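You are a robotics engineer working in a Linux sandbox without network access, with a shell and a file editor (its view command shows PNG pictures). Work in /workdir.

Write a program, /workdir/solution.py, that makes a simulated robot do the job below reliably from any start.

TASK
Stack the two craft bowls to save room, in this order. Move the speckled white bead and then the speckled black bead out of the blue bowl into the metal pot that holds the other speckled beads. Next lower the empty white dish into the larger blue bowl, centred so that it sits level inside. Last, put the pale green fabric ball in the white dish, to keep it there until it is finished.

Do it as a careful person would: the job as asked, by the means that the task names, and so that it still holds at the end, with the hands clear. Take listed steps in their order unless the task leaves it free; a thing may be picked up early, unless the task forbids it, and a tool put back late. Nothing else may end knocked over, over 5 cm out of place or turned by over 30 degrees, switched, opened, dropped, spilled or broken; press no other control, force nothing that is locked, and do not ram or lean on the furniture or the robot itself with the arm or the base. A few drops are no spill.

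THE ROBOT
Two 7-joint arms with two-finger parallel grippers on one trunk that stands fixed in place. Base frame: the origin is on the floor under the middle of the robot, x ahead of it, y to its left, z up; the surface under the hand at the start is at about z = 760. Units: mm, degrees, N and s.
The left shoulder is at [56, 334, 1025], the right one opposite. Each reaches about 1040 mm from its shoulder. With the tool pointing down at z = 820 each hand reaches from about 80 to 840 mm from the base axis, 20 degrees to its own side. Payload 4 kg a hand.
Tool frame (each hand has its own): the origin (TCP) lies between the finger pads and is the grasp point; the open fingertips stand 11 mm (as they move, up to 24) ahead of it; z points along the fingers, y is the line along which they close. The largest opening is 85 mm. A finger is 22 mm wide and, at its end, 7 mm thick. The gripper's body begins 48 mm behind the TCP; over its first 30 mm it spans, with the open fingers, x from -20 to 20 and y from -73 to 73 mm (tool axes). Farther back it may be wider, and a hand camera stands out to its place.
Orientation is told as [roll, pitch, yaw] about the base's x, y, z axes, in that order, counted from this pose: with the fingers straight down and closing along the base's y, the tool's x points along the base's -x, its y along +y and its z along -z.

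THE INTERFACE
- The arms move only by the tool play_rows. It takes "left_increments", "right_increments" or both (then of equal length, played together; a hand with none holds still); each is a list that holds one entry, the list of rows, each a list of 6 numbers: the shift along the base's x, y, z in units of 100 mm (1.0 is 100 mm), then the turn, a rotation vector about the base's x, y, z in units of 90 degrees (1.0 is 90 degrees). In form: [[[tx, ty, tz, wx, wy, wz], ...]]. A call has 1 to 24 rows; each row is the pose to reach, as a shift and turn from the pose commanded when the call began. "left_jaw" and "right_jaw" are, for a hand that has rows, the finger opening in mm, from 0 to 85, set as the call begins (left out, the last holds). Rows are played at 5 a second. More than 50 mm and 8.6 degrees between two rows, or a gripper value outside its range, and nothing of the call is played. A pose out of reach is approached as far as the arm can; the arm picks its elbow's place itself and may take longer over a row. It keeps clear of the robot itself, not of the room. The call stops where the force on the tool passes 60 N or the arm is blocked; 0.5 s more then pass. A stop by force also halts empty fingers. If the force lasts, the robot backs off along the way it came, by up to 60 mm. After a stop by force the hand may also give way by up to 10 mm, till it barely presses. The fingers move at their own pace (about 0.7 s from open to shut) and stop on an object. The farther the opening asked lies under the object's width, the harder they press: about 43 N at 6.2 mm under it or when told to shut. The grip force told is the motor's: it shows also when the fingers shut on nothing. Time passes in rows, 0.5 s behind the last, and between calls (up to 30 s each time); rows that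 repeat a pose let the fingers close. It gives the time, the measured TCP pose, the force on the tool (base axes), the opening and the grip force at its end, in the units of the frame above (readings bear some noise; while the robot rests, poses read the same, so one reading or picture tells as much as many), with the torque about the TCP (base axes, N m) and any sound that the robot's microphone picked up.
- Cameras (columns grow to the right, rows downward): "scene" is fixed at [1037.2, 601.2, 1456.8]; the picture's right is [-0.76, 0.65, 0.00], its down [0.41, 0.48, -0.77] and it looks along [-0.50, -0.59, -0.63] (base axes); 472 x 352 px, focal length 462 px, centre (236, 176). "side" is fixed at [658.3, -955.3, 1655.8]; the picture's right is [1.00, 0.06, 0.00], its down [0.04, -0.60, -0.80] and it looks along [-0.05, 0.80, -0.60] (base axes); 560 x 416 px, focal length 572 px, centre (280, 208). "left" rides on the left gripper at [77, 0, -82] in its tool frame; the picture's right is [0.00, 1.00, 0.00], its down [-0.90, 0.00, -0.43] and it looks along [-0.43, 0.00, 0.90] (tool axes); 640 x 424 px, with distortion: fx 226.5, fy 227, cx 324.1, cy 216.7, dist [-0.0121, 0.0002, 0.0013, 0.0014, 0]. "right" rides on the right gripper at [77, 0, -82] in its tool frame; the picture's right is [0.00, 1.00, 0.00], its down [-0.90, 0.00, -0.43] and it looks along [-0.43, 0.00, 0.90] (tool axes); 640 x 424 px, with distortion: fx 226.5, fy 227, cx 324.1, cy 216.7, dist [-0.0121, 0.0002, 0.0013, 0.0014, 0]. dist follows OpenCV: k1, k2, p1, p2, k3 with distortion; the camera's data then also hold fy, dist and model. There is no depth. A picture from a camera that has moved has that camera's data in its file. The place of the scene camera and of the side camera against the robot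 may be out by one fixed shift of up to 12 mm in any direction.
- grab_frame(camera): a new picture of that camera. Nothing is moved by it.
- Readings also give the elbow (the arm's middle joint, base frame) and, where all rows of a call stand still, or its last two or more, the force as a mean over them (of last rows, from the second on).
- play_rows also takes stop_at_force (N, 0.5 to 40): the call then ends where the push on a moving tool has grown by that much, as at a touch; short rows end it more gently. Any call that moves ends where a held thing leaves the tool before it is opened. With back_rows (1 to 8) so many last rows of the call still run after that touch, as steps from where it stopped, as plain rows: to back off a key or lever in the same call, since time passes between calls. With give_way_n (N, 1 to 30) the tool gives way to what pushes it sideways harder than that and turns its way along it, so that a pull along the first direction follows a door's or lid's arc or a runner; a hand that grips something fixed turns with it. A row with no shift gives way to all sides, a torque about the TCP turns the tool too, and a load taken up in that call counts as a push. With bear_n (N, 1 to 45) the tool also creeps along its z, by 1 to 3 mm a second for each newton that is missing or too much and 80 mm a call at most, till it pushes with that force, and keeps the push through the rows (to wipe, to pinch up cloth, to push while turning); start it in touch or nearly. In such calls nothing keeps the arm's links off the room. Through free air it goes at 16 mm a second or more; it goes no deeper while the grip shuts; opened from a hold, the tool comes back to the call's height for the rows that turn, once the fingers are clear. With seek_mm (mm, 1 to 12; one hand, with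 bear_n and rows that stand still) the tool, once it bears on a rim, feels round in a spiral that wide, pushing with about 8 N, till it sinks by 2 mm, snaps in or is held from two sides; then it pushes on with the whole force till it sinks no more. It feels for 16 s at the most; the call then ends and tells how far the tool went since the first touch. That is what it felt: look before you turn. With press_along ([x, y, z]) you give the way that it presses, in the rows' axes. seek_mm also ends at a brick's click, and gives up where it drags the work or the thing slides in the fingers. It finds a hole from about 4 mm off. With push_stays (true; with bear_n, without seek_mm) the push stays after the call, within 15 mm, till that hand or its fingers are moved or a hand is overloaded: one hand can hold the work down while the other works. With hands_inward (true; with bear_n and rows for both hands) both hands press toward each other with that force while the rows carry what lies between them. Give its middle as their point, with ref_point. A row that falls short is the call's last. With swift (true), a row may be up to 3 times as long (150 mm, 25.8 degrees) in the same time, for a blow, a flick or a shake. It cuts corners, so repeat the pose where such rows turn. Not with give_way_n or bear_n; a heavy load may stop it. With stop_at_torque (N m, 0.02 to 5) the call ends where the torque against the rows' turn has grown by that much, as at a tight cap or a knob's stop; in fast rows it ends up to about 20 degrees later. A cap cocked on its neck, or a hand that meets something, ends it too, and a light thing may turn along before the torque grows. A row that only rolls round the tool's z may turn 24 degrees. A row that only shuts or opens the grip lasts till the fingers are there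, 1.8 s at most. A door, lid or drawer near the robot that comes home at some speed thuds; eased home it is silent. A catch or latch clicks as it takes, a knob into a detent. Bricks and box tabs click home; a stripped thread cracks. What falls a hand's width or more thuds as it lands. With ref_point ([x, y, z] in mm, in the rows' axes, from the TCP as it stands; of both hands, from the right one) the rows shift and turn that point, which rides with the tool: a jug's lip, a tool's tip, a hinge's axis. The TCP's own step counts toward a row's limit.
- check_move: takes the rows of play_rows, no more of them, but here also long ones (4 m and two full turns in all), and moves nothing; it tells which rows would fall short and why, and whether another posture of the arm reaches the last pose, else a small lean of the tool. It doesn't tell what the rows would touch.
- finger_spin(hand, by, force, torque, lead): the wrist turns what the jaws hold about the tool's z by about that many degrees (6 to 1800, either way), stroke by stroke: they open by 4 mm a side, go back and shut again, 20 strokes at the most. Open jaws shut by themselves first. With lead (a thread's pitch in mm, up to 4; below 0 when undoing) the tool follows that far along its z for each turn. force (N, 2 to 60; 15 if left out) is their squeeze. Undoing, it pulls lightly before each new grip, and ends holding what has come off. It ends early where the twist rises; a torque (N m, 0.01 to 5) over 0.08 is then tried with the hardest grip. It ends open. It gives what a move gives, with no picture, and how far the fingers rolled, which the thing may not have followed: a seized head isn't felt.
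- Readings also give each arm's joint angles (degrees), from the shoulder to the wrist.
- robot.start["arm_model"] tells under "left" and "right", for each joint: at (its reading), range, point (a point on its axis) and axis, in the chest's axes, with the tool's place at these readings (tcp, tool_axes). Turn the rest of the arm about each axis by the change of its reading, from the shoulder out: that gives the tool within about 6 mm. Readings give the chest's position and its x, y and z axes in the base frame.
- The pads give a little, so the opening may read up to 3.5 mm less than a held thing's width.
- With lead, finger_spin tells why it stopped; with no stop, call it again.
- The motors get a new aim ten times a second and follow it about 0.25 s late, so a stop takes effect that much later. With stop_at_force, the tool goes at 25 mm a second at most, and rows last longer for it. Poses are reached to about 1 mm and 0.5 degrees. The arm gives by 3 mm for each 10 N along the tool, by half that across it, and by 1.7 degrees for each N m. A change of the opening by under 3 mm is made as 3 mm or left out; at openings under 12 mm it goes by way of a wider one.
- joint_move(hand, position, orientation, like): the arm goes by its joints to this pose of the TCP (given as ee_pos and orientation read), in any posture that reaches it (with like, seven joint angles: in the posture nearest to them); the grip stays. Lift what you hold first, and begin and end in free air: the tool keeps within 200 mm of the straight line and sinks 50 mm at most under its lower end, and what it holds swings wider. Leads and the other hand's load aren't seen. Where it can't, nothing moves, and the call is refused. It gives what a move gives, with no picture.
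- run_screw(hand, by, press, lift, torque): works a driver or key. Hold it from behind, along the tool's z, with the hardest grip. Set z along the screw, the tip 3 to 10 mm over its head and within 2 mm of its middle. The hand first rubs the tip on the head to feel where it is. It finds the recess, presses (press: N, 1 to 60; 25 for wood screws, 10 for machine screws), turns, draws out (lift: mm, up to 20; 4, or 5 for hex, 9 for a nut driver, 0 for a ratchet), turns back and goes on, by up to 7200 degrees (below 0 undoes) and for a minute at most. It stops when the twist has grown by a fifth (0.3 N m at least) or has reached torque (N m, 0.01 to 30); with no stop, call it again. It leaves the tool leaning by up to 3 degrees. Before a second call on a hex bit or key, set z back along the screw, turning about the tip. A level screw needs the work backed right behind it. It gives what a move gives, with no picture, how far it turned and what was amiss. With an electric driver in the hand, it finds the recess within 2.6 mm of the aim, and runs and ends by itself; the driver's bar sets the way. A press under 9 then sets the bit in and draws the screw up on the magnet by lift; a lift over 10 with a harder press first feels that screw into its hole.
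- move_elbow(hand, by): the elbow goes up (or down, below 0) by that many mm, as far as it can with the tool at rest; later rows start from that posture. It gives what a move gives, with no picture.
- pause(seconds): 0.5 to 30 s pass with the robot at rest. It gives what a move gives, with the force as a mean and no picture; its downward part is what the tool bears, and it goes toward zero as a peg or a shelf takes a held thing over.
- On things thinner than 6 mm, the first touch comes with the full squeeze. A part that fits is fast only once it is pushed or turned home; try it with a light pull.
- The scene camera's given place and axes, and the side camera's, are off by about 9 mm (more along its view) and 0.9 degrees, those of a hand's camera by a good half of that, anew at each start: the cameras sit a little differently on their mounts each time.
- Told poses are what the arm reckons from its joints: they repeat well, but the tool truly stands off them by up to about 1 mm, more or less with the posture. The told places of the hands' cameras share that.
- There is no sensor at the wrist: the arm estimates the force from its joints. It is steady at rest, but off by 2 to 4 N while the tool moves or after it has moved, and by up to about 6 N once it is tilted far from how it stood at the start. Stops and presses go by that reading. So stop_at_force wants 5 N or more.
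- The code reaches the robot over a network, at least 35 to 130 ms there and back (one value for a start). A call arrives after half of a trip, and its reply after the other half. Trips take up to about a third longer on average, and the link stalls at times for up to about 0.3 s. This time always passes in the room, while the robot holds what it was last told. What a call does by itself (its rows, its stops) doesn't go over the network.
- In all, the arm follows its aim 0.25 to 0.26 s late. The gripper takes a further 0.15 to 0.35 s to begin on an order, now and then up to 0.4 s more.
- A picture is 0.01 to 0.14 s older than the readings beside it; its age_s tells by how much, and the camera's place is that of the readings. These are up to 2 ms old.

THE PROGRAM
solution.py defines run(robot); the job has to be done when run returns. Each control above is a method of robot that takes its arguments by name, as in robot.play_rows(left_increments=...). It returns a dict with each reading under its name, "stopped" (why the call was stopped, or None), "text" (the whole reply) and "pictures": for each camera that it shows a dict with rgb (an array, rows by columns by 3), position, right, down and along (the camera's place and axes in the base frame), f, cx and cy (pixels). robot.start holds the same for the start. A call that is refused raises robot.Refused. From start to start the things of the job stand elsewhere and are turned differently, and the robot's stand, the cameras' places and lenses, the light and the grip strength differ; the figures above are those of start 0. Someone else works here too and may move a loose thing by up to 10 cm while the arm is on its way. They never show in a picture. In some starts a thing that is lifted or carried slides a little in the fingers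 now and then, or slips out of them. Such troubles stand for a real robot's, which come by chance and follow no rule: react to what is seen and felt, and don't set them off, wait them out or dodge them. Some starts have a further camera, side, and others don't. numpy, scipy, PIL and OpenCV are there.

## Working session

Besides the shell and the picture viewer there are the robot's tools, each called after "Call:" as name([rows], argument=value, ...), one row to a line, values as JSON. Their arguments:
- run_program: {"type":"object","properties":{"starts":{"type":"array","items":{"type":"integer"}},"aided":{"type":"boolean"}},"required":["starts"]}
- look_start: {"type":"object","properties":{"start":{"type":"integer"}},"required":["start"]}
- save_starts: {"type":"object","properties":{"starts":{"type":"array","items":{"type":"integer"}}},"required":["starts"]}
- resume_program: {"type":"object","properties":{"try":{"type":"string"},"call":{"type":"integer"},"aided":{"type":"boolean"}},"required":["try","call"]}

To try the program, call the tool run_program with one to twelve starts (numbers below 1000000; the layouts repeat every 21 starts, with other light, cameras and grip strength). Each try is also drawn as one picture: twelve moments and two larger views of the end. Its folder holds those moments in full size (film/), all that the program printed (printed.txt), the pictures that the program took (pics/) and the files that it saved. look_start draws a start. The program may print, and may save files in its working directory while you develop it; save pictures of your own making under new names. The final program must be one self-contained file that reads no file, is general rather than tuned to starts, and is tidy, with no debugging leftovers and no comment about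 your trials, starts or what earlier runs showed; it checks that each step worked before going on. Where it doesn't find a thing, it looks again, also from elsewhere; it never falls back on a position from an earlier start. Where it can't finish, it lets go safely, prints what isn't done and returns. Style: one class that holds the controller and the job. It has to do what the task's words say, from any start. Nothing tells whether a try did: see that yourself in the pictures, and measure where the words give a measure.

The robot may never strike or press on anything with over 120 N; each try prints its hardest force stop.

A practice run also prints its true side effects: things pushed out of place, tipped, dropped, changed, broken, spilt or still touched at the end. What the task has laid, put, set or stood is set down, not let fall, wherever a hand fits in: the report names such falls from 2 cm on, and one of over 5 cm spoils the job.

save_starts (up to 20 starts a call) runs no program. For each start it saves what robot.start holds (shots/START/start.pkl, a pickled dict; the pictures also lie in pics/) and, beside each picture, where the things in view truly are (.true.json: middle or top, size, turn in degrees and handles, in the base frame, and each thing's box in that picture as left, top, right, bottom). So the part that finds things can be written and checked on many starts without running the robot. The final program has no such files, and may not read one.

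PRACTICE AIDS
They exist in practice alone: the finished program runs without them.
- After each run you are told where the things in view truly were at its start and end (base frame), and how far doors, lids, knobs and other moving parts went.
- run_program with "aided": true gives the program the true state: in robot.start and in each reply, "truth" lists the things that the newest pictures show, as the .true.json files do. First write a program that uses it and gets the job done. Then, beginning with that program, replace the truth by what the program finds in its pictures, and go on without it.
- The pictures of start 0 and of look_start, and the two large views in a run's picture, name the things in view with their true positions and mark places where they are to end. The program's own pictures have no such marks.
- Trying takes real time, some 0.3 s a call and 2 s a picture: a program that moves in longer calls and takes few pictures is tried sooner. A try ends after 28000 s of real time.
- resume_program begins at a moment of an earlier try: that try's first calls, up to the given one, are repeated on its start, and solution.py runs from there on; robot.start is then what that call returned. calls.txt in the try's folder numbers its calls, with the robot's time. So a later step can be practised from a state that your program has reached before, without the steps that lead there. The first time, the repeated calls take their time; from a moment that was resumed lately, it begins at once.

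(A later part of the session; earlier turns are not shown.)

Call:
run_program(starts=[0], aided=true)

```text
start 0: the program ran to its end; ended at 27 s after 27 calls; force stops 0; side effects: none; picture: runs/003_start0/film.png
truly, at the start (base frame, mm): finished fabric bead middle [570.0, 18.0, 780.0], turned -90.0 degrees; pot of finished beads middle [805.0, 191.0, 790.0], turned 166.0 degrees; finished fabric bead middle [570.0, -18.0, 780.0], turned -90.0 degrees; sorting dish middle [512.0, 268.0, 776.0], turned -145.0 degrees; scrap bowl middle [570.0, 0.0, 782.0], turned -90.0 degrees; fabric ball middle [855.0, -219.0, 781.0], turned -90.0 degrees; bail of the pot of finished beads middle [756.0, 203.0, 822.0], turned to -0.0 degrees (shut 0.0, open 165.0); finished fabric bead middle [777.0, 188.0, 777.0], turned 66.0 degrees; finished fabric bead middle [788.0, 214.0, 777.0], turned 66.0 degrees; finished fabric bead middle [805.0, 191.0, 777.0], turned 66.0 degrees; finished fabric bead middle [794.0, 165.0, 777.0], turned 66.0 degrees; finished fabric bead middle [817.0, 217.0, 777.0], turned 66.0 degrees; finished fabric bead middle [822.0, 168.0, 777.0], turned 66.0 degrees; finished fabric bead middle [833.0, 194.0, 777.0], turned 66.0 degrees
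truly, at the end (base frame, mm): finished fabric bead middle [570.0, 18.0, 780.0], turned -90.0 degrees; pot of finished beads middle [805.0, 191.0, 790.0], turned 166.0 degrees; finished fabric bead middle [570.0, -18.0, 780.0], turned -90.0 degrees; sorting dish middle [512.0, 268.0, 776.0], turned -145.0 degrees; scrap bowl middle [570.0, 0.0, 782.0], turned -90.0 degrees; fabric ball middle [855.0, -219.0, 781.0], turned -90.0 degrees; bail of the pot of finished beads middle [756.0, 203.0, 822.0], turned to -0.0 degrees (shut 0.0, open 165.0); stray fabric scrap middle [834.0, -259.0, 766.0], its own corners [[828.0, -245.0, 766.0], [827.0, -267.0, 766.0], [839.0, -268.0, 766.0], [840.0, -257.0, 766.0]], 100% lying open; leather thimble middle [866.0, -275.0, 772.0], turned -82.0 degrees; finished fabric bead middle [805.0, 191.0, 777.0], turned 66.0 degrees; finished fabric bead middle [777.0, 188.0, 777.0], turned 66.0 degrees; finished fabric bead middle [788.0, 214.0, 777.0], turned 66.0 degrees; finished fabric bead middle [794.0, 165.0, 777.0], turned 66.0 degrees; finished fabric bead middle [817.0, 217.0, 777.0], turned 66.0 degrees; finished fabric bead middle [822.0, 168.0, 777.0], turned 66.0 degrees; finished fabric bead middle [833.0, 194.0, 777.0], turned 66.0 degrees
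truly, parts that move: bail of the pot of finished beads turns from 0 (shut) to 165 (open) degrees: -0 at the start, -0 to -0 on the way, -0 at the end; craft scale tare button slides from 0 (shut) to 2 (open) mm: -0 at the start, -0 to -0 on the way, -0 at the end
 'right_orientation', 'right_contact_force', 'right_moment', 'right_width', 'right_grip_force', 'right_joint angles', 'right_elbow', "right joints allow a turn about the tool's z of", 'chest position', 'chest axes', 'truth', 'pictures'])
left [542. 268. 860.] [541.4, 267.9, 859.0] [0.0, 0.1, 0.0] None [] [-27.5, 53.3, -64.7, 92.7, 51.3, 68.3, 131.1] 3.3
taken
dict_keys(['stopped', 'text', 'taken', 'truth', 'pictures'])
left [442. 268. 830.] [441.9, 268.4, 830.7] [0.0, -20.0, -0.1] None [] [-24.2, 32.7, -49.3, 133.5, 86.2, 29.5, 84.1] 5.1
left [422. 268. 830.] [429.0, 267.8, 830.3] [-0.1, -29.7, -0.1] None [] [-25.9, 39.2, -58.8, 144.9, 115.2, 46.1, 51.9] 6.8
left [512. 268. 900.] [519.4, 267.7, 900.1] [-0.1, 5.2, 0.2] None [] [-26.3, 47.9, -61.5, 88.8, 40.1, 73.9, 138.1] 9.4
left [600.   0. 880.] [607.3, 0.4, 879.8] [0.2, 5.4, -0.1] None [] [15.7, 65.3, -51.6, 42.2, 41.7, 89.8, 132.6] 11.5
left [480.   0. 840.] [486.9, 0.3, 840.4] [-0.1, -29.7, 0.1] None [] [36.1, 38.0, -20.5, 108.3, 70.9, 37.1, 69.8] 13.7
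left [570.   0. 900.] [577.1, -0.1, 900.1] [0.1, 5.3, 90.0] None [] [18.7, 48.9, -25.2, 63.1, 15.5, 68.5, 49.2] 16.9
left [570.   0. 950.] [576.9, 0.0, 950.1] [0.0, 5.0, -0.2] None [] [17.9, 55.6, -42.1, 45.1, 30.0, 91.4, 134.0] 20.1
left [785. 191. 900.] [791.5, 191.1, 899.5] [0.1, -9.6, -0.1] None [] [5.1, 67.6, -37.2, 24.7, 37.3, 83.2, 160.2] 22.4
left hand would fall short: row 1 (row 1: joint 4 at its end (1 is at the shoulder); short by 148.0 mm and 0.0 degrees; no clear posture reaches the last pose from here)
dict_keys(['stopped', 'text', 'left hand would fall short', 'truth', 'pictures'])
right [ 815. -219.  860.] [815.0, -220.0, 859.7] [0.3, -25.0, -0.2] None [] [2.1, 56.7, -18.7, 57.8, 27.9, 44.5, 154.5] 26.1
clock: 27.4
left_ee_pos: [791.7, 191.3, 900.0]
left_orientation: [0.1, -9.7, -0.1]
left_contact_force: [0.6, 0.4, 1.3]
left_mean force: [0.62, 0.3, 1.34]
left_moment: [0.15, 0.0, 0.04]
left_width: 85.2
left_grip_force: 0.2
left_joint angles: [5.0, 67.4, -37.1, 25.0, 37.3, 83.1, 160.1]
left_elbow: [446.0, 303.1, 1190.0]
right_ee_pos: [814.9, -219.8, 859.7]
right_orientation: [0.3, -24.9, -0.1]
right_contact_force: [-0.5, 0.8, 1.0]
right_mean force: [-0.44, 0.86, 1.1]
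right_moment: [-0.06, -0.13, -0.01]
right_width: 85.2
right_grip_force: 0.1
right_joint angles: [2.1, 56.7, -18.7, 57.8, 27.9, 44.6, 154.5]
right_elbow: [411.1, -323.1, 1257.1]
chest position: [0.0, -0.1, 1024.9]
chest axes: [[1.0, 0.0, 0.0], [0.0, 1.0, 0.0], [0.0, 0.0, 1.0]]
```

```bash
cd /workdir; ls -R runs/003_start0; cat runs/003_start0/calls.txt; cut -c1-400 runs/003_start0/printed.txt | head -40
```

```text
runs/003_start0:
calls.txt
explore.pkl
film
film.png
pics
printed.txt
solution.py

runs/003_start0/film:
00_0s.png
01_5s.png
02_5s.png
03_12s.png
04_17s.png
05_17s.png
06_17s.png
07_22s.png
08_23s.png
09_26s.png
10_26s.png
11_27s.png

runs/003_start0/pics:
000_left.json
000_left.png
000_right.json
000_right.png
000_scene.json
000_scene.png
000_side.json
000_side.png
003_left.json
003_left.png
006_left.json
006_left.png
008_left.json
008_left.png
012_left.json
012_left.png
014_left.json
014_left.png
017_left.json
017_left.png
018_scene.json
018_scene.png
019_side.json
019_side.png
023_left.json
023_left.png
024_scene.json
024_scene.png
025_side.json
025_side.png
028_right.json
028_right.png
029_scene.json
029_scene.png
030_side.json
030_side.png
1 1.6 s play_rows
2 3.3 s play_rows
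3 3.4 s grab_frame
4 5.1 s play_rows
5 5.3 s grab_frame
6 6.8 s play_rows
7 6.8 s grab_frame
8 9.4 s play_rows
9 11.5 s play_rows
10 11.6 s grab_frame
11 13.7 s play_rows
12 13.8 s grab_frame
13 16.9 s play_rows
14 17.0 s grab_frame
15 17.0 s grab_frame
16 17.1 s grab_frame
17 20.1 s play_rows
18 22.4 s play_rows
19 22.4 s grab_frame
20 22.5 s grab_frame
21 22.6 s grab_frame
22 22.6 s check_move
23 26.1 s play_rows
24 26.2 s grab_frame
25 26.3 s grab_frame
26 26.3 s grab_frame
27 27.4 s pause
['Refused', 'start']
[{'name': 'finished fabric bead', 'centre': [570.0, 18.0, 780.0], 'size': [26.0, 26.0, 25.0], 'yaw': -90.0, 'tilt': 0, 'foot_top_z': [767.0, 792.0]}, {'name': 'pot of finished beads', 'centre': [805.0, 191.0, 790.0], 'size': [122.0, 148.0, 61.0], 'yaw': 166.0, 'tilt': 0, 'foot_top_z': [760.0, 821.0]}, {'name': 'finished fabric bead', 'centre': [570.0, -18.0, 780.0], 'size': [26.0, 26.0, 25.0], 'ya
right [ 447. -300. 1036.] [446.9, -301.0, 1036.0] [0.2, -0.1, 0.0] None [] [-19.4, 14.2, -29.6, 94.2, 7.0, 73.5, 168.6] 1.6
clock: 1.6
left_ee_pos: [493.5, 312.5, 1038.6]
left_orientation: [0.0, 0.0, 0.0]
left_contact_force: [-0.1, 0.6, -0.1]
left_moment: [-0.07, -0.06, 0.0]
left_width: 85.2
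left_grip_force: 0.0
left_joint angles: [-41.1, 38.1, -78.7, 84.8, 37.2, 87.2, 143.2]
left_elbow: [245.0, 504.9, 1360.0]
right_ee_pos: [446.9, -301.0, 1036.0]
right_orientation: [0.2, -0.1, 0.0]
right_contact_force: [-0.1, 0.0, 0.0]
right_moment: [0.01, 0.02, -0.07]
right_width: 85.2
right_grip_force: 0.1
right_joint angles: [-19.4, 14.2, -29.6, 94.2, 7.0, 73.5, 168.6]
right_elbow: [152.0, -368.9, 1434.1]
right joints allow a turn about the tool's z of: [360.0, -10.0]
chest position: [0.0, -0.1, 1024.9]
chest axes: [[1.0, 0.0, 0.0], [0.0, 1.0, 0.0], [0.0, 0.0, 1.0]]
dict_keys(['stopped', 'text', 'clock', 'left_ee_pos', 'left_orientation', 'left_contact_force', 'left_moment', 'left_width', 'left_grip_force', 'left_joint angles', 'left_elbow', 'right_ee_pos', 'right_orientation', 'right_contact_force', 'right_moment', 'right_width', 'right_grip_force', 'right_joint angles', 'right_elbow', "right joints allow a turn about the tool's z of", 'chest position', 'che
left [542. 268. 860.] [541.4, 267.9, 859.0] [0.0, 0.1, 0.0] None [] [-27.5, 53.3, -64.7, 92.7, 51.3, 68.3, 131.1] 3.3
taken
dict_keys(['stopped', 'text', 'taken', 'truth', 'pictures'])
left [442. 268. 830.] [441.9, 268.4, 830.7] [0.0, -20.0, -0.1] None [] [-24.2, 32.7, -49.3, 133.5, 86.2, 29.5, 84.1] 5.1
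left [422. 268. 830.] [429.0, 267.8, 830.3] [-0.1, -29.7, -0.1] None [] [-25.9, 39.2, -58.8, 144.9, 115.2, 46.1, 51.9] 6.8
left [512. 268. 900.] [519.4, 267.7, 900.1] [-0.1, 5.2, 0.2] None [] [-26.3, 47.9, -61.5, 88.8, 40.1, 73.9, 138.1] 9.4
left [600.   0. 880.] [607.3, 0.4, 879.8] [0.2, 5.4, -0.1] None [] [15.7, 65.3, -51.6, 42.2, 41.7, 89.8, 132.6] 11.5
left [480.   0. 840.] [486.9, 0.3, 840.4] [-0.1, -29.7, 0.1] None [] [36.1, 38.0, -20.5, 108.3, 70.9, 37.1, 69.8] 13.7
left [570.   0. 900.] [577.1, -0.1, 900.1] [0.1, 5.3, 90.0] None [] [18.7, 48.9, -25.2, 63.1, 15.5, 68.5, 49.2] 16.9
left [570.   0. 950.] [576.9, 0.0, 950.1] [0.0, 5.0, -0.2] None [] [17.9, 55.6, -42.1, 45.1, 30.0, 91.4, 134.0] 20.1
left [785. 191. 900.] [791.5, 191.1, 899.5] [0.1, -9.6, -0.1] None [] [5.1, 67.6, -37.2, 24.7, 37.3, 83.2, 160.2] 22.4
left hand would fall short: row 1 (row 1: joint 4 at its end (1 is at the shoulder); short by 148.0 mm and 0.0 degrees; no clear posture reaches the last pose from here)
dict_keys(['stopped', 'text', 'left hand would fall short', 'truth', 'pictures'])
right [ 815. -219.  860.] [815.0, -220.0, 859.7] [0.3, -25.0, -0.2] None [] [2.1, 56.7, -18.7, 57.8, 27.9, 44.5, 154.5] 26.1
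clock: 27.4
left_ee_pos: [791.7, 191.3, 900.0]
```

View /workdir/runs/003_start0/film.png

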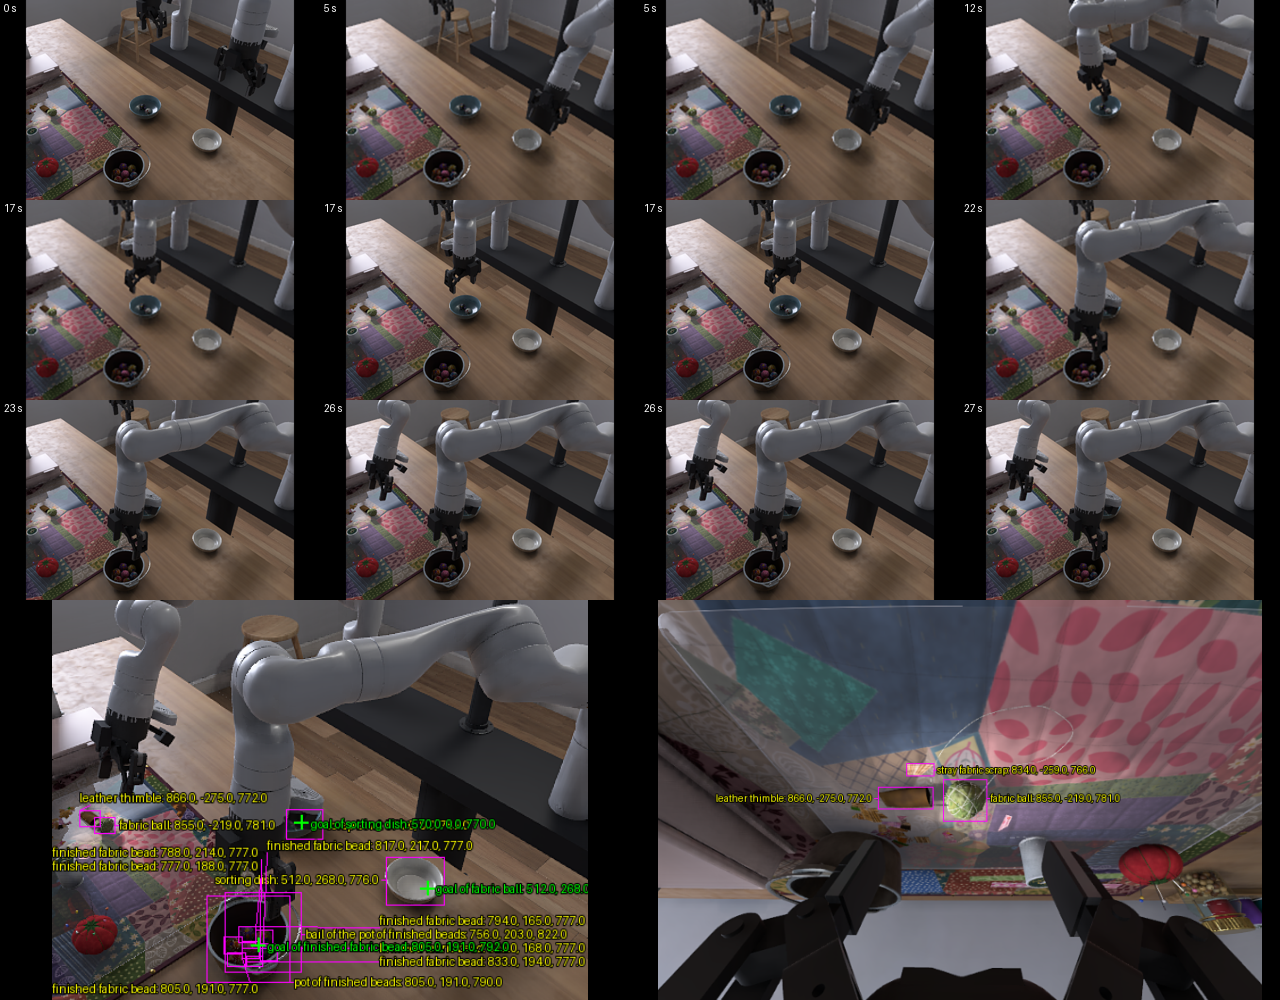

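```bash
cd /workdir; cat > dev/m.py <<'E'
import sys, cv2, numpy as np, os
out=sys.argv[1]; n=int(sys.argv[2]); fs=sys.argv[3:]
ims=[]
for f in fs:
    im=cv2.imread(f); cv2.putText(im,os.path.basename(f)[:-4],(5,20),0,0.6,(0,255,255),2); ims.append(im)
h=max(i.shape[0] for i in ims); w=max(i.shape[1] for i in ims)
ims=[cv2.copyMakeBorder(i,0,h-i.shape[0],0,w-i.shape[1],0) for i in ims]
while len(ims)%n: ims.append(np.zeros_like(ims[0]))
cv2.imwrite(out,np.vstack([np.hstack(ims[i:i+n]) for i in range(0,len(ims),n)]))
E
P=runs/003_start0/pics; python3 dev/m.py dev/m1.png 3 $P/003_left.png $P/006_left.png $P/008_left.png $P/012_left.png $P/014_left.png $P/017_left.png $P/023_left.png $P/028_right.png $P/030_side.png
```

```text
(no output)
```

View /workdir/dev/m1.png

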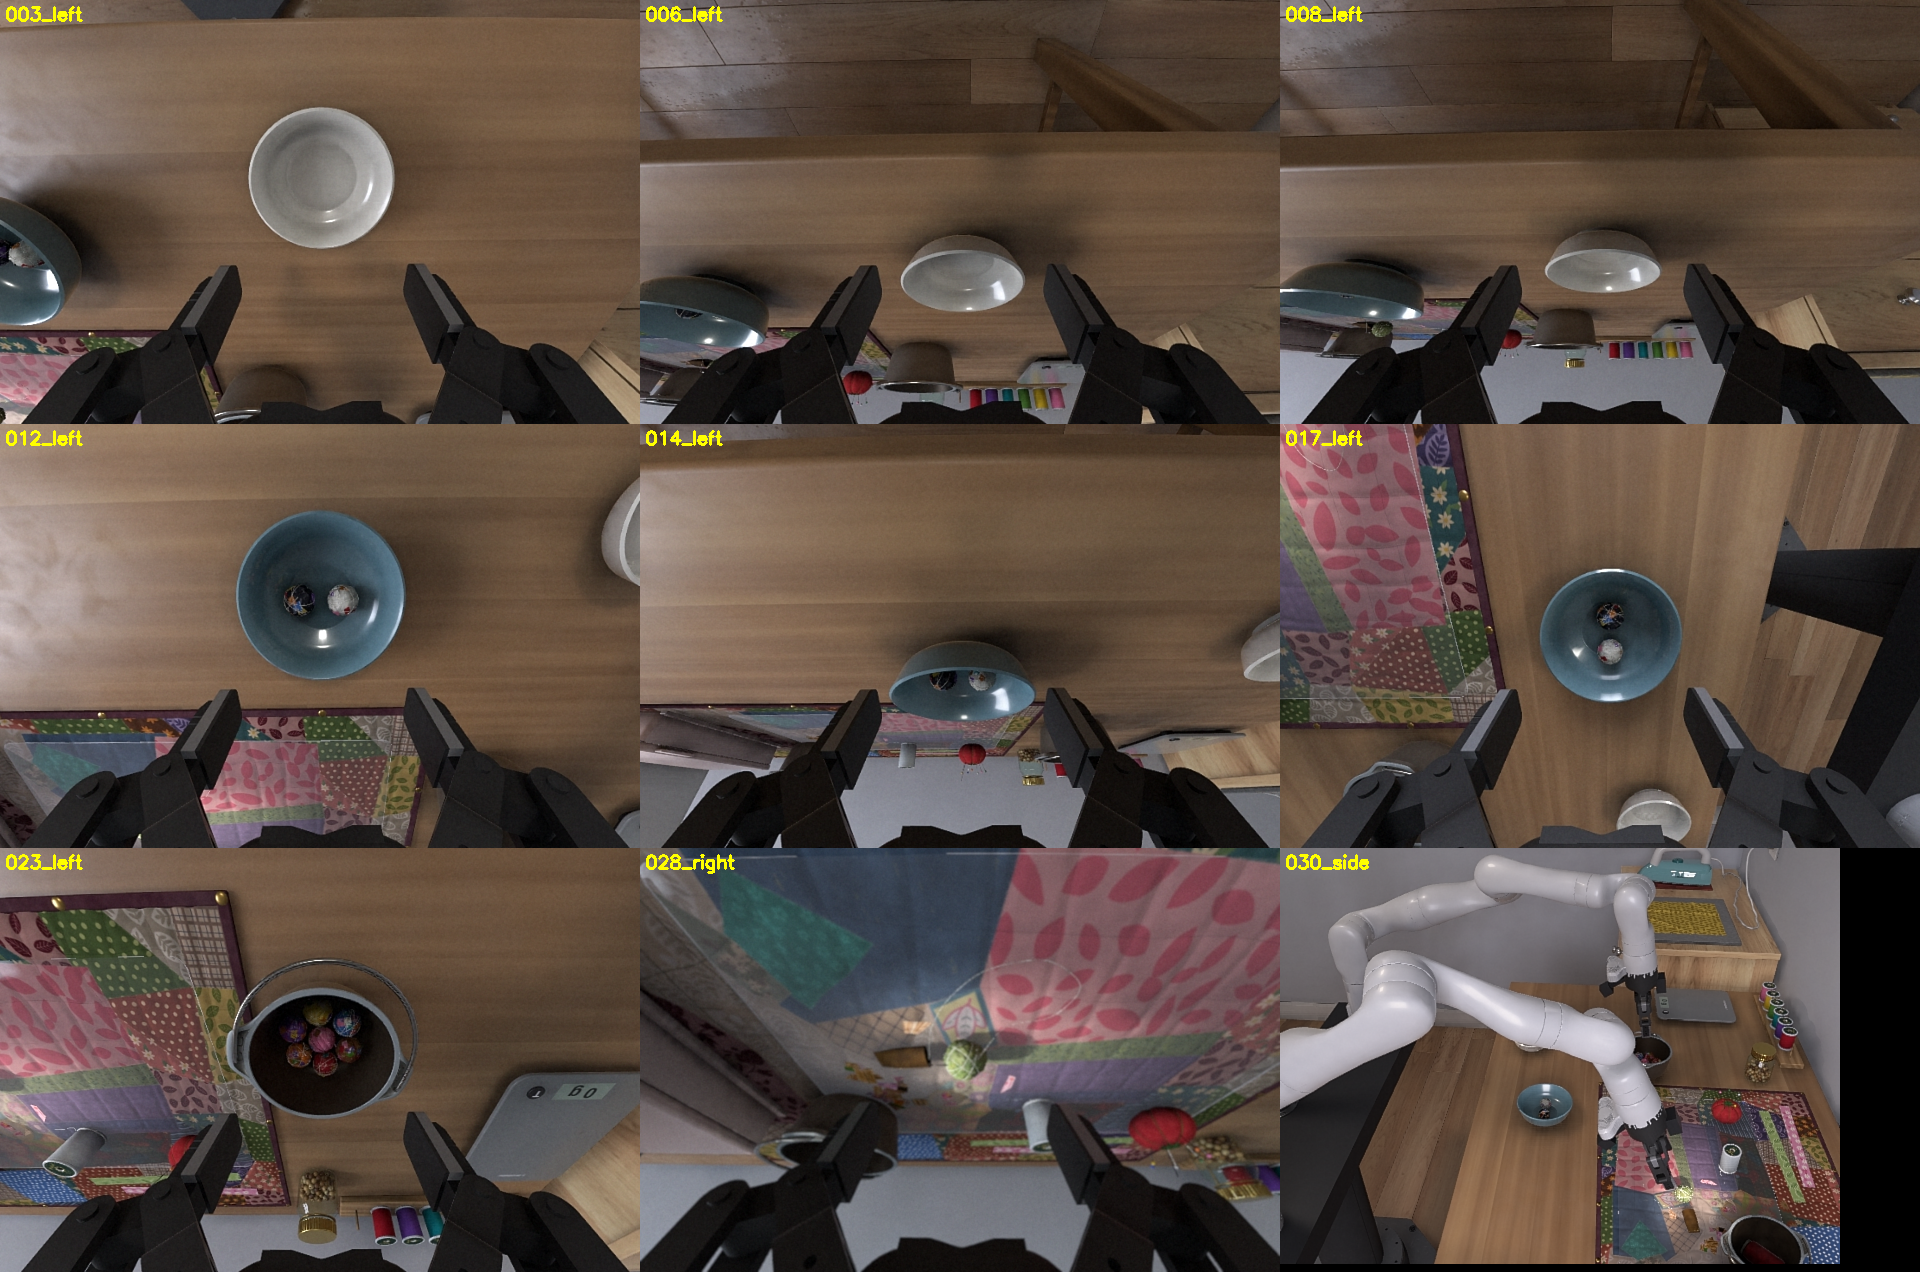

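```bash
cd /workdir; cat > dev/geo.py <<'E'
import json, cv2, numpy as np
def load(base):
    c=json.load(open(base+'.json')); c={k:(np.array(v) if isinstance(v,list) else v) for k,v in c.items()}
    c['rgb']=cv2.imread(base+'.png')[:,:,::-1].copy(); return c
def proj(c,P):
    d=np.asarray(P,float)-c['position']; x=d@c['right']; y=d@c['down']; z=d@c['along']
    x=x/z;y=y/z
    if 'dist' in c:
        k1,k2,p1,p2,k3=c['dist']; r2=x*x+y*y; g=1+k1*r2+k2*r2*r2+k3*r2**3
        x,y=x*g+2*p1*x*y+p2*(r2+2*x*x), y*g+p1*(r2+2*y*y)+2*p2*x*y
    return np.stack([c['f']*x+c['cx'],c.get('fy',c['f'])*y+c['cy']],-1)
def circ(c,r,z,n=200):
    a=np.linspace(0,2*np.pi,n); return np.stack([c[0]+r*np.cos(a),c[1]+r*np.sin(a),np.full(n,z)],1)
E
cat > dev/prof.py <<'E'
import sys; sys.path.insert(0,'dev')
from geo import *
P='runs/003_start0/pics/'
outs=[]
for f,cen,prof in [('008_left',(512,268),[(49.5,790),(40,775),(30,764)]),('014_left',(570,0),[(61,802),(52,782),(36,764)]),('006_left',(512,268),[(49.5,790)]),('003_left',(512,268),[(49.5,790),(24,765)])]:
    c=load(P+f); S=5
    u=proj(c,[cen[0],cen[1],785]).astype(int); x0,y0=u[0]-90,u[1]-(50 if f!='003_left' else 70)
    im=cv2.resize(c['rgb'][y0:y0+(100 if f!='003_left' else 140),x0:x0+180,::-1],None,fx=S,fy=S,interpolation=cv2.INTER_CUBIC)
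    im=(255*(im/255.)**0.7).astype(np.uint8)
    for r,z in prof:
        for p in proj(c,circ(cen,r,z,60)): cv2.circle(im,(int((p[0]-x0+.5)*S),int((p[1]-y0+.5)*S)),1,(0,0,255),-1)
    outs.append(cv2.copyMakeBorder(im,0,700-im.shape[0] if len(outs)>1 else 0,0,0,0))
cv2.imwrite('dev/m1.png',np.vstack([np.hstack(outs[:2]),np.hstack(outs[2:])]))
E
python3 dev/prof.py
```

```text
(no output)
```

View /workdir/dev/m1.png

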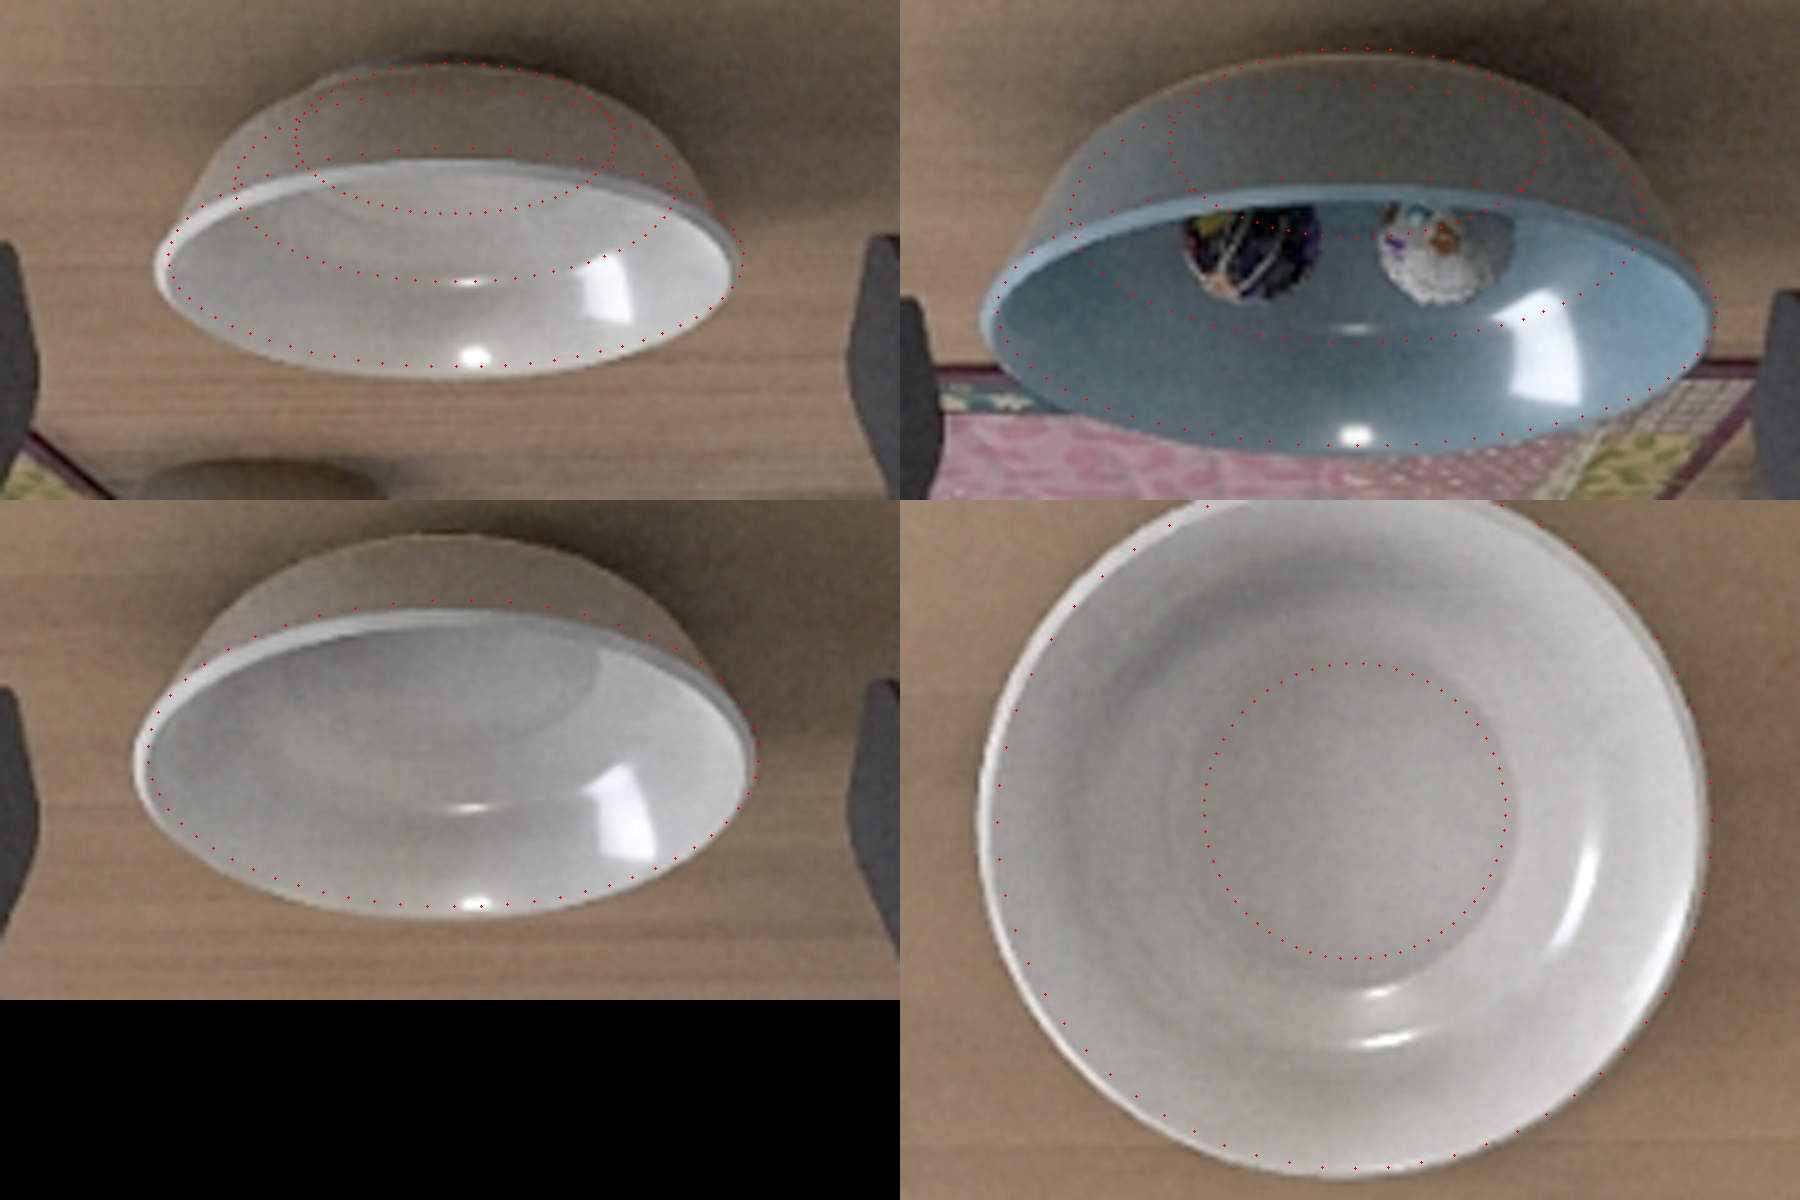

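```bash
cd /workdir; cat > dev/proto.py <<'E'
import numpy as np, pickle, json
from scipy.spatial.transform import Rotation as Rot
np.set_printoptions(precision=1,suppress=True,linewidth=200)
R0=np.diag([-1.,1,-1])
SH={'left':np.array([56,334,1025.]),'right':np.array([56,-334,1025.])}
def ori(spin,lean=(0,0)):
    # lean: horizontal vector (deg) toward which the fingers point
    return Rot.from_rotvec([lean[1],-lean[0],0],degrees=True).as_matrix()@Rot.from_euler('z',spin,degrees=True).as_matrix()@R0
def tip(w): return 11+np.sqrt(57.15**2-(w/2-5)**2)-43.1
class P:
    def __init__(s,robot):
        s.r=robot; s.last=robot.start; s.truth=robot.start.get('truth'); s.log=[]; s.known={}
        s.cur={h:(np.array(s.last[h+'_ee_pos']),Rot.from_euler('xyz',s.last[h+'_orientation'],degrees=True).as_matrix()@R0) for h in SH}
    def meas(s,h): return (np.array(s.last[h+'_ee_pos']),Rot.from_euler('xyz',s.last[h+'_orientation'],degrees=True).as_matrix()@R0)
    def move(s,h,p,R=None,jaw=None,step=35,hold=1,tag='',**k):
        while True:
            p0,Rc=s.cur[h]
            if R is None: R=Rc
            d=np.array(p,float)-p0; w=Rot.from_matrix(R@Rc.T).as_rotvec(degrees=True)
            n=int(max(1,np.ceil(np.linalg.norm(d)/step),np.ceil(np.linalg.norm(w)/8)))
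            m=min(n,20)
            rows=[list(d*(i+1)/n/100)+list(w*(i+1)/n/90) for i in range(m)]
            if m==n: rows+=[rows[-1]]*hold
            a={h+'_increments':[[[float(x) for x in r] for r in rows]]}
            if jaw is not None: a[h+'_jaw']=jaw
            r=s.last=s.r.play_rows(**a,**k)
            s.cur[h]=(p0+d*m/n,Rot.from_rotvec(w*m/n,degrees=True).as_matrix()@Rc)
            pm,Rm=s.meas(h)
            off=np.linalg.norm(pm-s.cur[h][0]); offr=np.degrees(Rot.from_matrix(Rm@s.cur[h][1].T).magnitude())
            print(f"{r['clock']:.1f} {tag} {h} {pm} off {off:.1f} {offr:.1f} w{r[h+'_width']} g{r[h+'_grip_force']} F{r[h+'_contact_force']} j{np.round(r[h+'_joint angles']).astype(int)}",r['stopped'] or '', [l for l in r['text'].split('\n') if 'sound' in l or 'short' in l])
            if r['stopped'] or off>3 or offr>2: s.cur[h]=(pm,Rm); return r
            if m==n: return r
    def jaw(s,h,w,tag='jaw'): return s.move(h,s.cur[h][0],jaw=w,hold=3,tag=tag)
    def snap(s,h,tag=''):
        r=s.r.grab_frame(camera=h); s.truth=r['truth']
        pic=r['pictures'][h]
        s.log.append(dict(tag=tag,cam=h,pic=pic,truth=r['truth'],read={k:v for k,v in s.last.items() if k not in('pictures','truth','text')}))
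        for t in s.truth:
            if t['name'] in('scrap bowl','sorting dish','pot of finished beads','fabric ball'):
                v=(t['centre'],t['tilt'],t['foot_top_z'])
                if s.known.get(t['name'])!=v: print('    T',tag,t['name'],v)
                s.known[t['name']]=v
    def at(s,n): return np.array(s.known[n][0])
    def beads(s): return [np.array(t['centre']) for t in s.truth if t['name']=='finished fabric bead']
    def lean(s,h,p,lim=712):
        u=(p-SH[h])[:2]; u/=np.linalg.norm(u)
        for a in range(0,70):
            z=np.r_[u*np.sin(np.radians(a)),-np.cos(np.radians(a))]
            if np.linalg.norm(p-z*(310+15)-SH[h])<lim: break
        return u*a, np.degrees(np.arctan2(u[1],u[0]))
    def spin_up(s,h,p):
        sg=1 if s.last[h+'_joint angles'][6]>0 else -1
        s.move(h,(s.cur[h][0]+p)/2,ori(sg*90),hold=0); s.move(h,p,ori(180))
    def bead(s,which):
        h='left'; B='scrap bowl'
        for it in range(2):
            b=s.at(B); s.move(h,[b[0],b[1]+30,890],ori(90),jaw=44); s.snap(h,'bowl')
            if np.linalg.norm(s.at(B)-b)<5: break
        for z in (50,):
            bs=sorted([q for q in s.beads() if np.linalg.norm((q-s.at(B))[:2])<55],key=lambda q:-q[1]); print(bs)
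            q=bs[0]
            s.move(h,q+[0,0,tip(26)-8+z],ori(90)); s.snap(h,'prebead')
        q=min(s.beads(),key=lambda k:np.linalg.norm(k-q))
        s.move(h,q+[0,0,tip(26)-8],stop_at_force=8,tag='down'); s.snap(h,'atbead')
        s.jaw(h,20); s.snap(h,'gripbead')
        s.move(h,[q[0],q[1],875],step=20,tag='lift'); s.snap(h,'liftbead')
        for it in range(2):
            pot=s.at('pot of finished beads')
            ln,az=s.lean(h,np.r_[pot[:2],860]); R=ori(180+az,ln); off=-R[:,2]*(tip(26)-8)
            s.move(h,np.r_[pot[:2],860]+off,R,step=25,tag='carry'); s.snap(h,'pot')
            if np.linalg.norm(s.at('pot of finished beads')-pot)<5: break
        inp=[q for q in s.beads() if np.linalg.norm((q-pot)[:2])<55 and q[2]<830]; print('pot beads',np.array(inp)-np.r_[pot[:2],0])
        best=None
        for dx in range(-18,19):
            for dy in range(-18,19):
                if np.hypot(dx,dy)>18: continue
                c=pot[:2]+[dx,dy]
                z=max([q[2]+np.sqrt(max(0,26**2-np.sum((q[:2]-c)**2))) for q in inp]+[777])
                sc=z-0.02*min([np.linalg.norm(q[:2]-c) for q in inp if q[2]>785]+[99])
                if best is None or sc<best[0]: best=(sc,np.r_[c,z])
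        print('drop',best)
        s.move(h,np.r_[best[1][:2],845]+off); 
        s.move(h,best[1]+[0,0,2]+off,stop_at_force=6,tag='lower'); s.snap(h,'inpot')
        s.jaw(h,36)
        s.move(h,np.r_[best[1][:2],865]+off,step=20); s.snap(h,'afterpot')
        print('pot beads',np.array([q for q in s.beads() if np.linalg.norm((q-pot)[:2])<55])-np.r_[pot[:2],0])
    def dish(s,slope=22,depth=10):
        h='left'; D='sorting dish'; B='scrap bowl'
        for it in range(2):
            d=s.at(D); s.move(h,[d[0]-20,d[1],900],ori(135),jaw=20); s.snap(h,'dish')
            if np.linalg.norm(s.at(D)-d)<5: break
        def grasp(c,zr,az,back=0):
            u=np.array([np.cos(np.radians(az)),np.sin(np.radians(az))])
            R=ori(az-90,-u*slope)
            rim=np.r_[c[:2]+u*48.2,zr]
            return rim+R[:,2]*(depth-tip(3)-back),R
        az=180
        s.move(h,*grasp(s.at(D),791,az,45)); s.snap(h,'predish')
        s.move(h,*grasp(s.at(D),791,az,25))
        s.move(h,*grasp(s.at(D),791,az),stop_at_force=8,tag='down'); s.snap(h,'atdish')
        s.jaw(h,0); s.snap(h,'gripdish')
        s.move(h,s.cur[h][0]+[0,0,12],step=10); s.snap(h,'lift1')
        s.move(h,s.cur[h][0]+[0,0,65],step=15); s.snap(h,'lift2')
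        b=s.at(B); s.move(h,s.cur[h][0]+np.r_[(b-s.at(D))[:2],0],step=20); s.snap(h,'overbowl')
        b=s.at(B); s.move(h,s.cur[h][0]+np.r_[(b-s.at(D))[:2],-30],step=20); s.snap(h,'overbowl2')
        b=s.at(B); s.move(h,s.cur[h][0]+np.r_[(b-s.at(D))[:2],-20],step=20); s.snap(h,'overbowl3')
        s.move(h,s.cur[h][0]+[0,0,-26],stop_at_force=6,tag='lower'); s.snap(h,'inbowl'); s.snap('side','inbowl')
        s.jaw(h,8); s.snap(h,'released')
        s.move(h,s.cur[h][0]-s.cur[h][1][:,2]*30,step=5); s.snap(h,'out')
        b=s.at(B); s.move(h,[b[0],b[1]+77,880],ori(90)); s.snap(h,'check')
    def ball(s):
        h='right'; A='fabric ball'
        s.move('left',[420,380,1000],ori(180))
        s.move(h,[600,-250,960],ori(180,(20,0)),jaw=52); s.snap(h,'ballfar')
        for z in (90,45):
            a=s.at(A); ln,az=s.lean(h,a+[0,0,40]); R=ori(180+az,ln); off=-R[:,2]*(tip(34)-6)
            s.move(h,a+off+[0,0,z]-R[:,2]*z*0.3,R); s.snap(h,'preball')
        a=s.at(A); s.move(h,a+off+[0,0,30])
        s.move(h,a+off,stop_at_force=8,tag='down'); s.snap(h,'atball')
        s.jaw(h,26); s.snap(h,'gripball')
        s.move(h,a+off+[0,0,50],step=15); s.snap(h,'liftball')
        R=ori(180); off=np.array([0,0,tip(34)-6])
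        for it in range(2):
            d=s.at('sorting dish'); s.move(h,np.r_[d[:2],840]+off,R,step=25); s.snap(h,'overdish')
        s.move(h,np.r_[d[:2],784]+off,stop_at_force=6,tag='lower'); s.snap(h,'indish')
        s.jaw(h,46)
        s.move(h,np.r_[d[:2]-[60,0],880]+off) if False else s.move(h,np.r_[d[:2],860]+off); s.snap(h,'done')
        s.move(h,[450,-250,1000])
    def run(s):
        try:
            s.spin_up('right',np.array([400,-400,1030.]))
            s.spin_up('left',np.array([560,220,1030.])); s.snap('left','survey'); s.snap('scene','survey')
            s.bead(0); s.bead(1); s.dish(); s.ball()
        finally:
            pickle.dump(s.log,open('log.pkl','wb'))
def run(robot): P(robot).run()
E
cp dev/proto.py solution.py
```

```text
(no output)
```

Call:
run_program(starts=[0], aided=true)

```text
start 0: the program ran to its end; ended at 103 s after 94 calls; force stops 0; side effects: none; picture: runs/004_start0/film.png
truly, at the start (base frame, mm): finished fabric bead middle [570.0, 18.0, 780.0], turned -90.0 degrees; pot of finished beads middle [805.0, 191.0, 790.0], turned 166.0 degrees; finished fabric bead middle [570.0, -18.0, 780.0], turned -90.0 degrees; sorting dish middle [512.0, 268.0, 776.0], turned -145.0 degrees; scrap bowl middle [570.0, 0.0, 782.0], turned -90.0 degrees; fabric ball middle [855.0, -219.0, 781.0], turned -90.0 degrees; bail of the pot of finished beads middle [756.0, 203.0, 822.0], turned to -0.0 degrees (shut 0.0, open 165.0); finished fabric bead middle [777.0, 188.0, 777.0], turned 66.0 degrees; finished fabric bead middle [788.0, 214.0, 777.0], turned 66.0 degrees; finished fabric bead middle [805.0, 191.0, 777.0], turned 66.0 degrees; finished fabric bead middle [794.0, 165.0, 777.0], turned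 66.0 degrees; finished fabric bead middle [817.0, 217.0, 777.0], turned 66.0 degrees; finished fabric bead middle [822.0, 168.0, 777.0], turned 66.0 degrees; finished fabric bead middle [833.0, 194.0, 777.0], turned 66.0 degrees
truly, at the end (base frame, mm): finished fabric bead middle [798.0, 209.0, 792.0], turned 42.0 degrees; pot of finished beads middle [805.0, 191.0, 790.0], turned 166.0 degrees; finished fabric bead middle [807.0, 174.0, 795.0], turned -10.0 degrees; sorting dish middle [569.0, 0.0, 783.0], turned -144.0 degrees; scrap bowl middle [569.0, 0.0, 782.0], turned -90.0 degrees; fabric ball middle [855.0, -219.0, 781.0], turned -90.0 degrees; bail of the pot of finished beads middle [756.0, 203.0, 822.0], turned to -0.0 degrees (shut 0.0, open 165.0); stray fabric scrap middle [834.0, -259.0, 766.0], its own corners [[828.0, -245.0, 766.0], [827.0, -267.0, 766.0], [839.0, -268.0, 766.0], [840.0, -257.0, 766.0]], 100% lying open
truly, parts that move: bail of the pot of finished beads turns from 0 (shut) to 165 (open) degrees: -0 at the start, -0 to -0 on the way, -0 at the end; craft scale tare button slides from 0 (shut) to 2 (open) mm: -0 at the start, -0 to -0 on the way, -0 at the end
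at the shoulder); short by 32.0 mm and 8.0 degrees)']
84.8  right [ 427.6 -234.2 1028.2] off 467.1 0.5 w52.4 g0.1 F[0.2, -0.2, 0.3] j[ -26   68 -124   97   62  117  176]  ['right hand out of reach, approached as far as the arm can: row 1 (row 1: joint 6, 7 at its end (1 is at the shoulder); short by 30.0 mm and 0.0 degrees)']
85.6 down right [ 430.3 -233.2 1024.9] off 476.7 0.5 w52.4 g0.2 F[-0.3, 0.7, 0.2] j[ -25   68 -123   97   62  117  175]  ['right hand out of reach, approached as far as the arm can: row 1 (row 1: joint 6, 7 at its end (1 is at the shoulder); short by 31.0 mm and 0.0 degrees)']
87.6 jaw right [ 430.3 -233.3 1025. ] off 0.1 0.0 w26.4 g0.1 F[-0.2, 0.6, 0.0] j[ -25   68 -123   97   62  117  175]  []
88.7  right [ 435.5 -232.3 1021.5] off 287.5 0.1 w26.4 g0.0 F[-0.5, 0.4, 0.9] j[ -25   69 -123   96   63  118  176]  ['right hand out of reach, approached as far as the arm can: row 1 (row 1: joint 6, 7 at its end (1 is at the shoulder); short by 9.0 mm and 0.0 degrees)']
89.5  right [ 435.7 -230.8 1020.2] off 312.1 100.0 w26.4 g0.1 F[-0.3, 0.6, 1.0] j[ -25   69 -123   96   63  117  176]  ['right hand out of reach, approached as far as the arm can: row 1 (row 1: joint 6, 7 at its end (1 is at the shoulder); short by 23.0 mm and 7.0 degrees)']
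90.3  right [ 435.2 -229.4 1019.3] off 310.8 99.5 w26.4 g0.2 F[0.1, -0.6, 1.6] j[ -25   69 -123   97   64  117  176]  ['right hand out of reach, approached as far as the arm can: row 1 (row 1: joint 6, 7 at its end (1 is at the shoulder); short by 22.0 mm and 7.0 degrees)']
98.1 lower right [ 505.3 -109.6  903.5] off 162.5 1.0 w26.4 g0.0 F[-0.7, -0.2, 1.5] j[  -5   86 -118   88   87  118  175]  ['right hand out of reach, approached as far as the arm can: row 6 (row 6: joint 6, 7 at its end (1 is at the shoulder); short by 25.0 mm and 1.0 degrees)']
100.0 jaw right [ 505.2 -109.6  903.5] off 0.1 0.0 w46.4 g0.3 F[-0.5, 0.0, 1.4] j[  -5   86 -118   88   87  118  175]  []
100.7  right [509.  -99.4 900.8] off 118.4 0.1 w46.0 g0.0 F[-1.3, -0.2, 0.8] j[  -4   86 -118   87   89  118  176]  ['right hand out of reach, approached as far as the arm can: row 1 (row 1: joint 6, 7 at its end (1 is at the shoulder); short by 22.0 mm and 0.0 degrees)']
102.5  right [ 458.4 -225.2  984.4] off 30.5 0.8 w46.4 g0.0 F[0.1, 0.8, -0.2] j[ -23   75 -122   98   70  118  175]  ['right hand out of reach, approached as far as the arm can: row 6 (row 6: joint 6, 7 at its end (1 is at the shoulder); short by 32.0 mm and 0.0 degrees)']
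```

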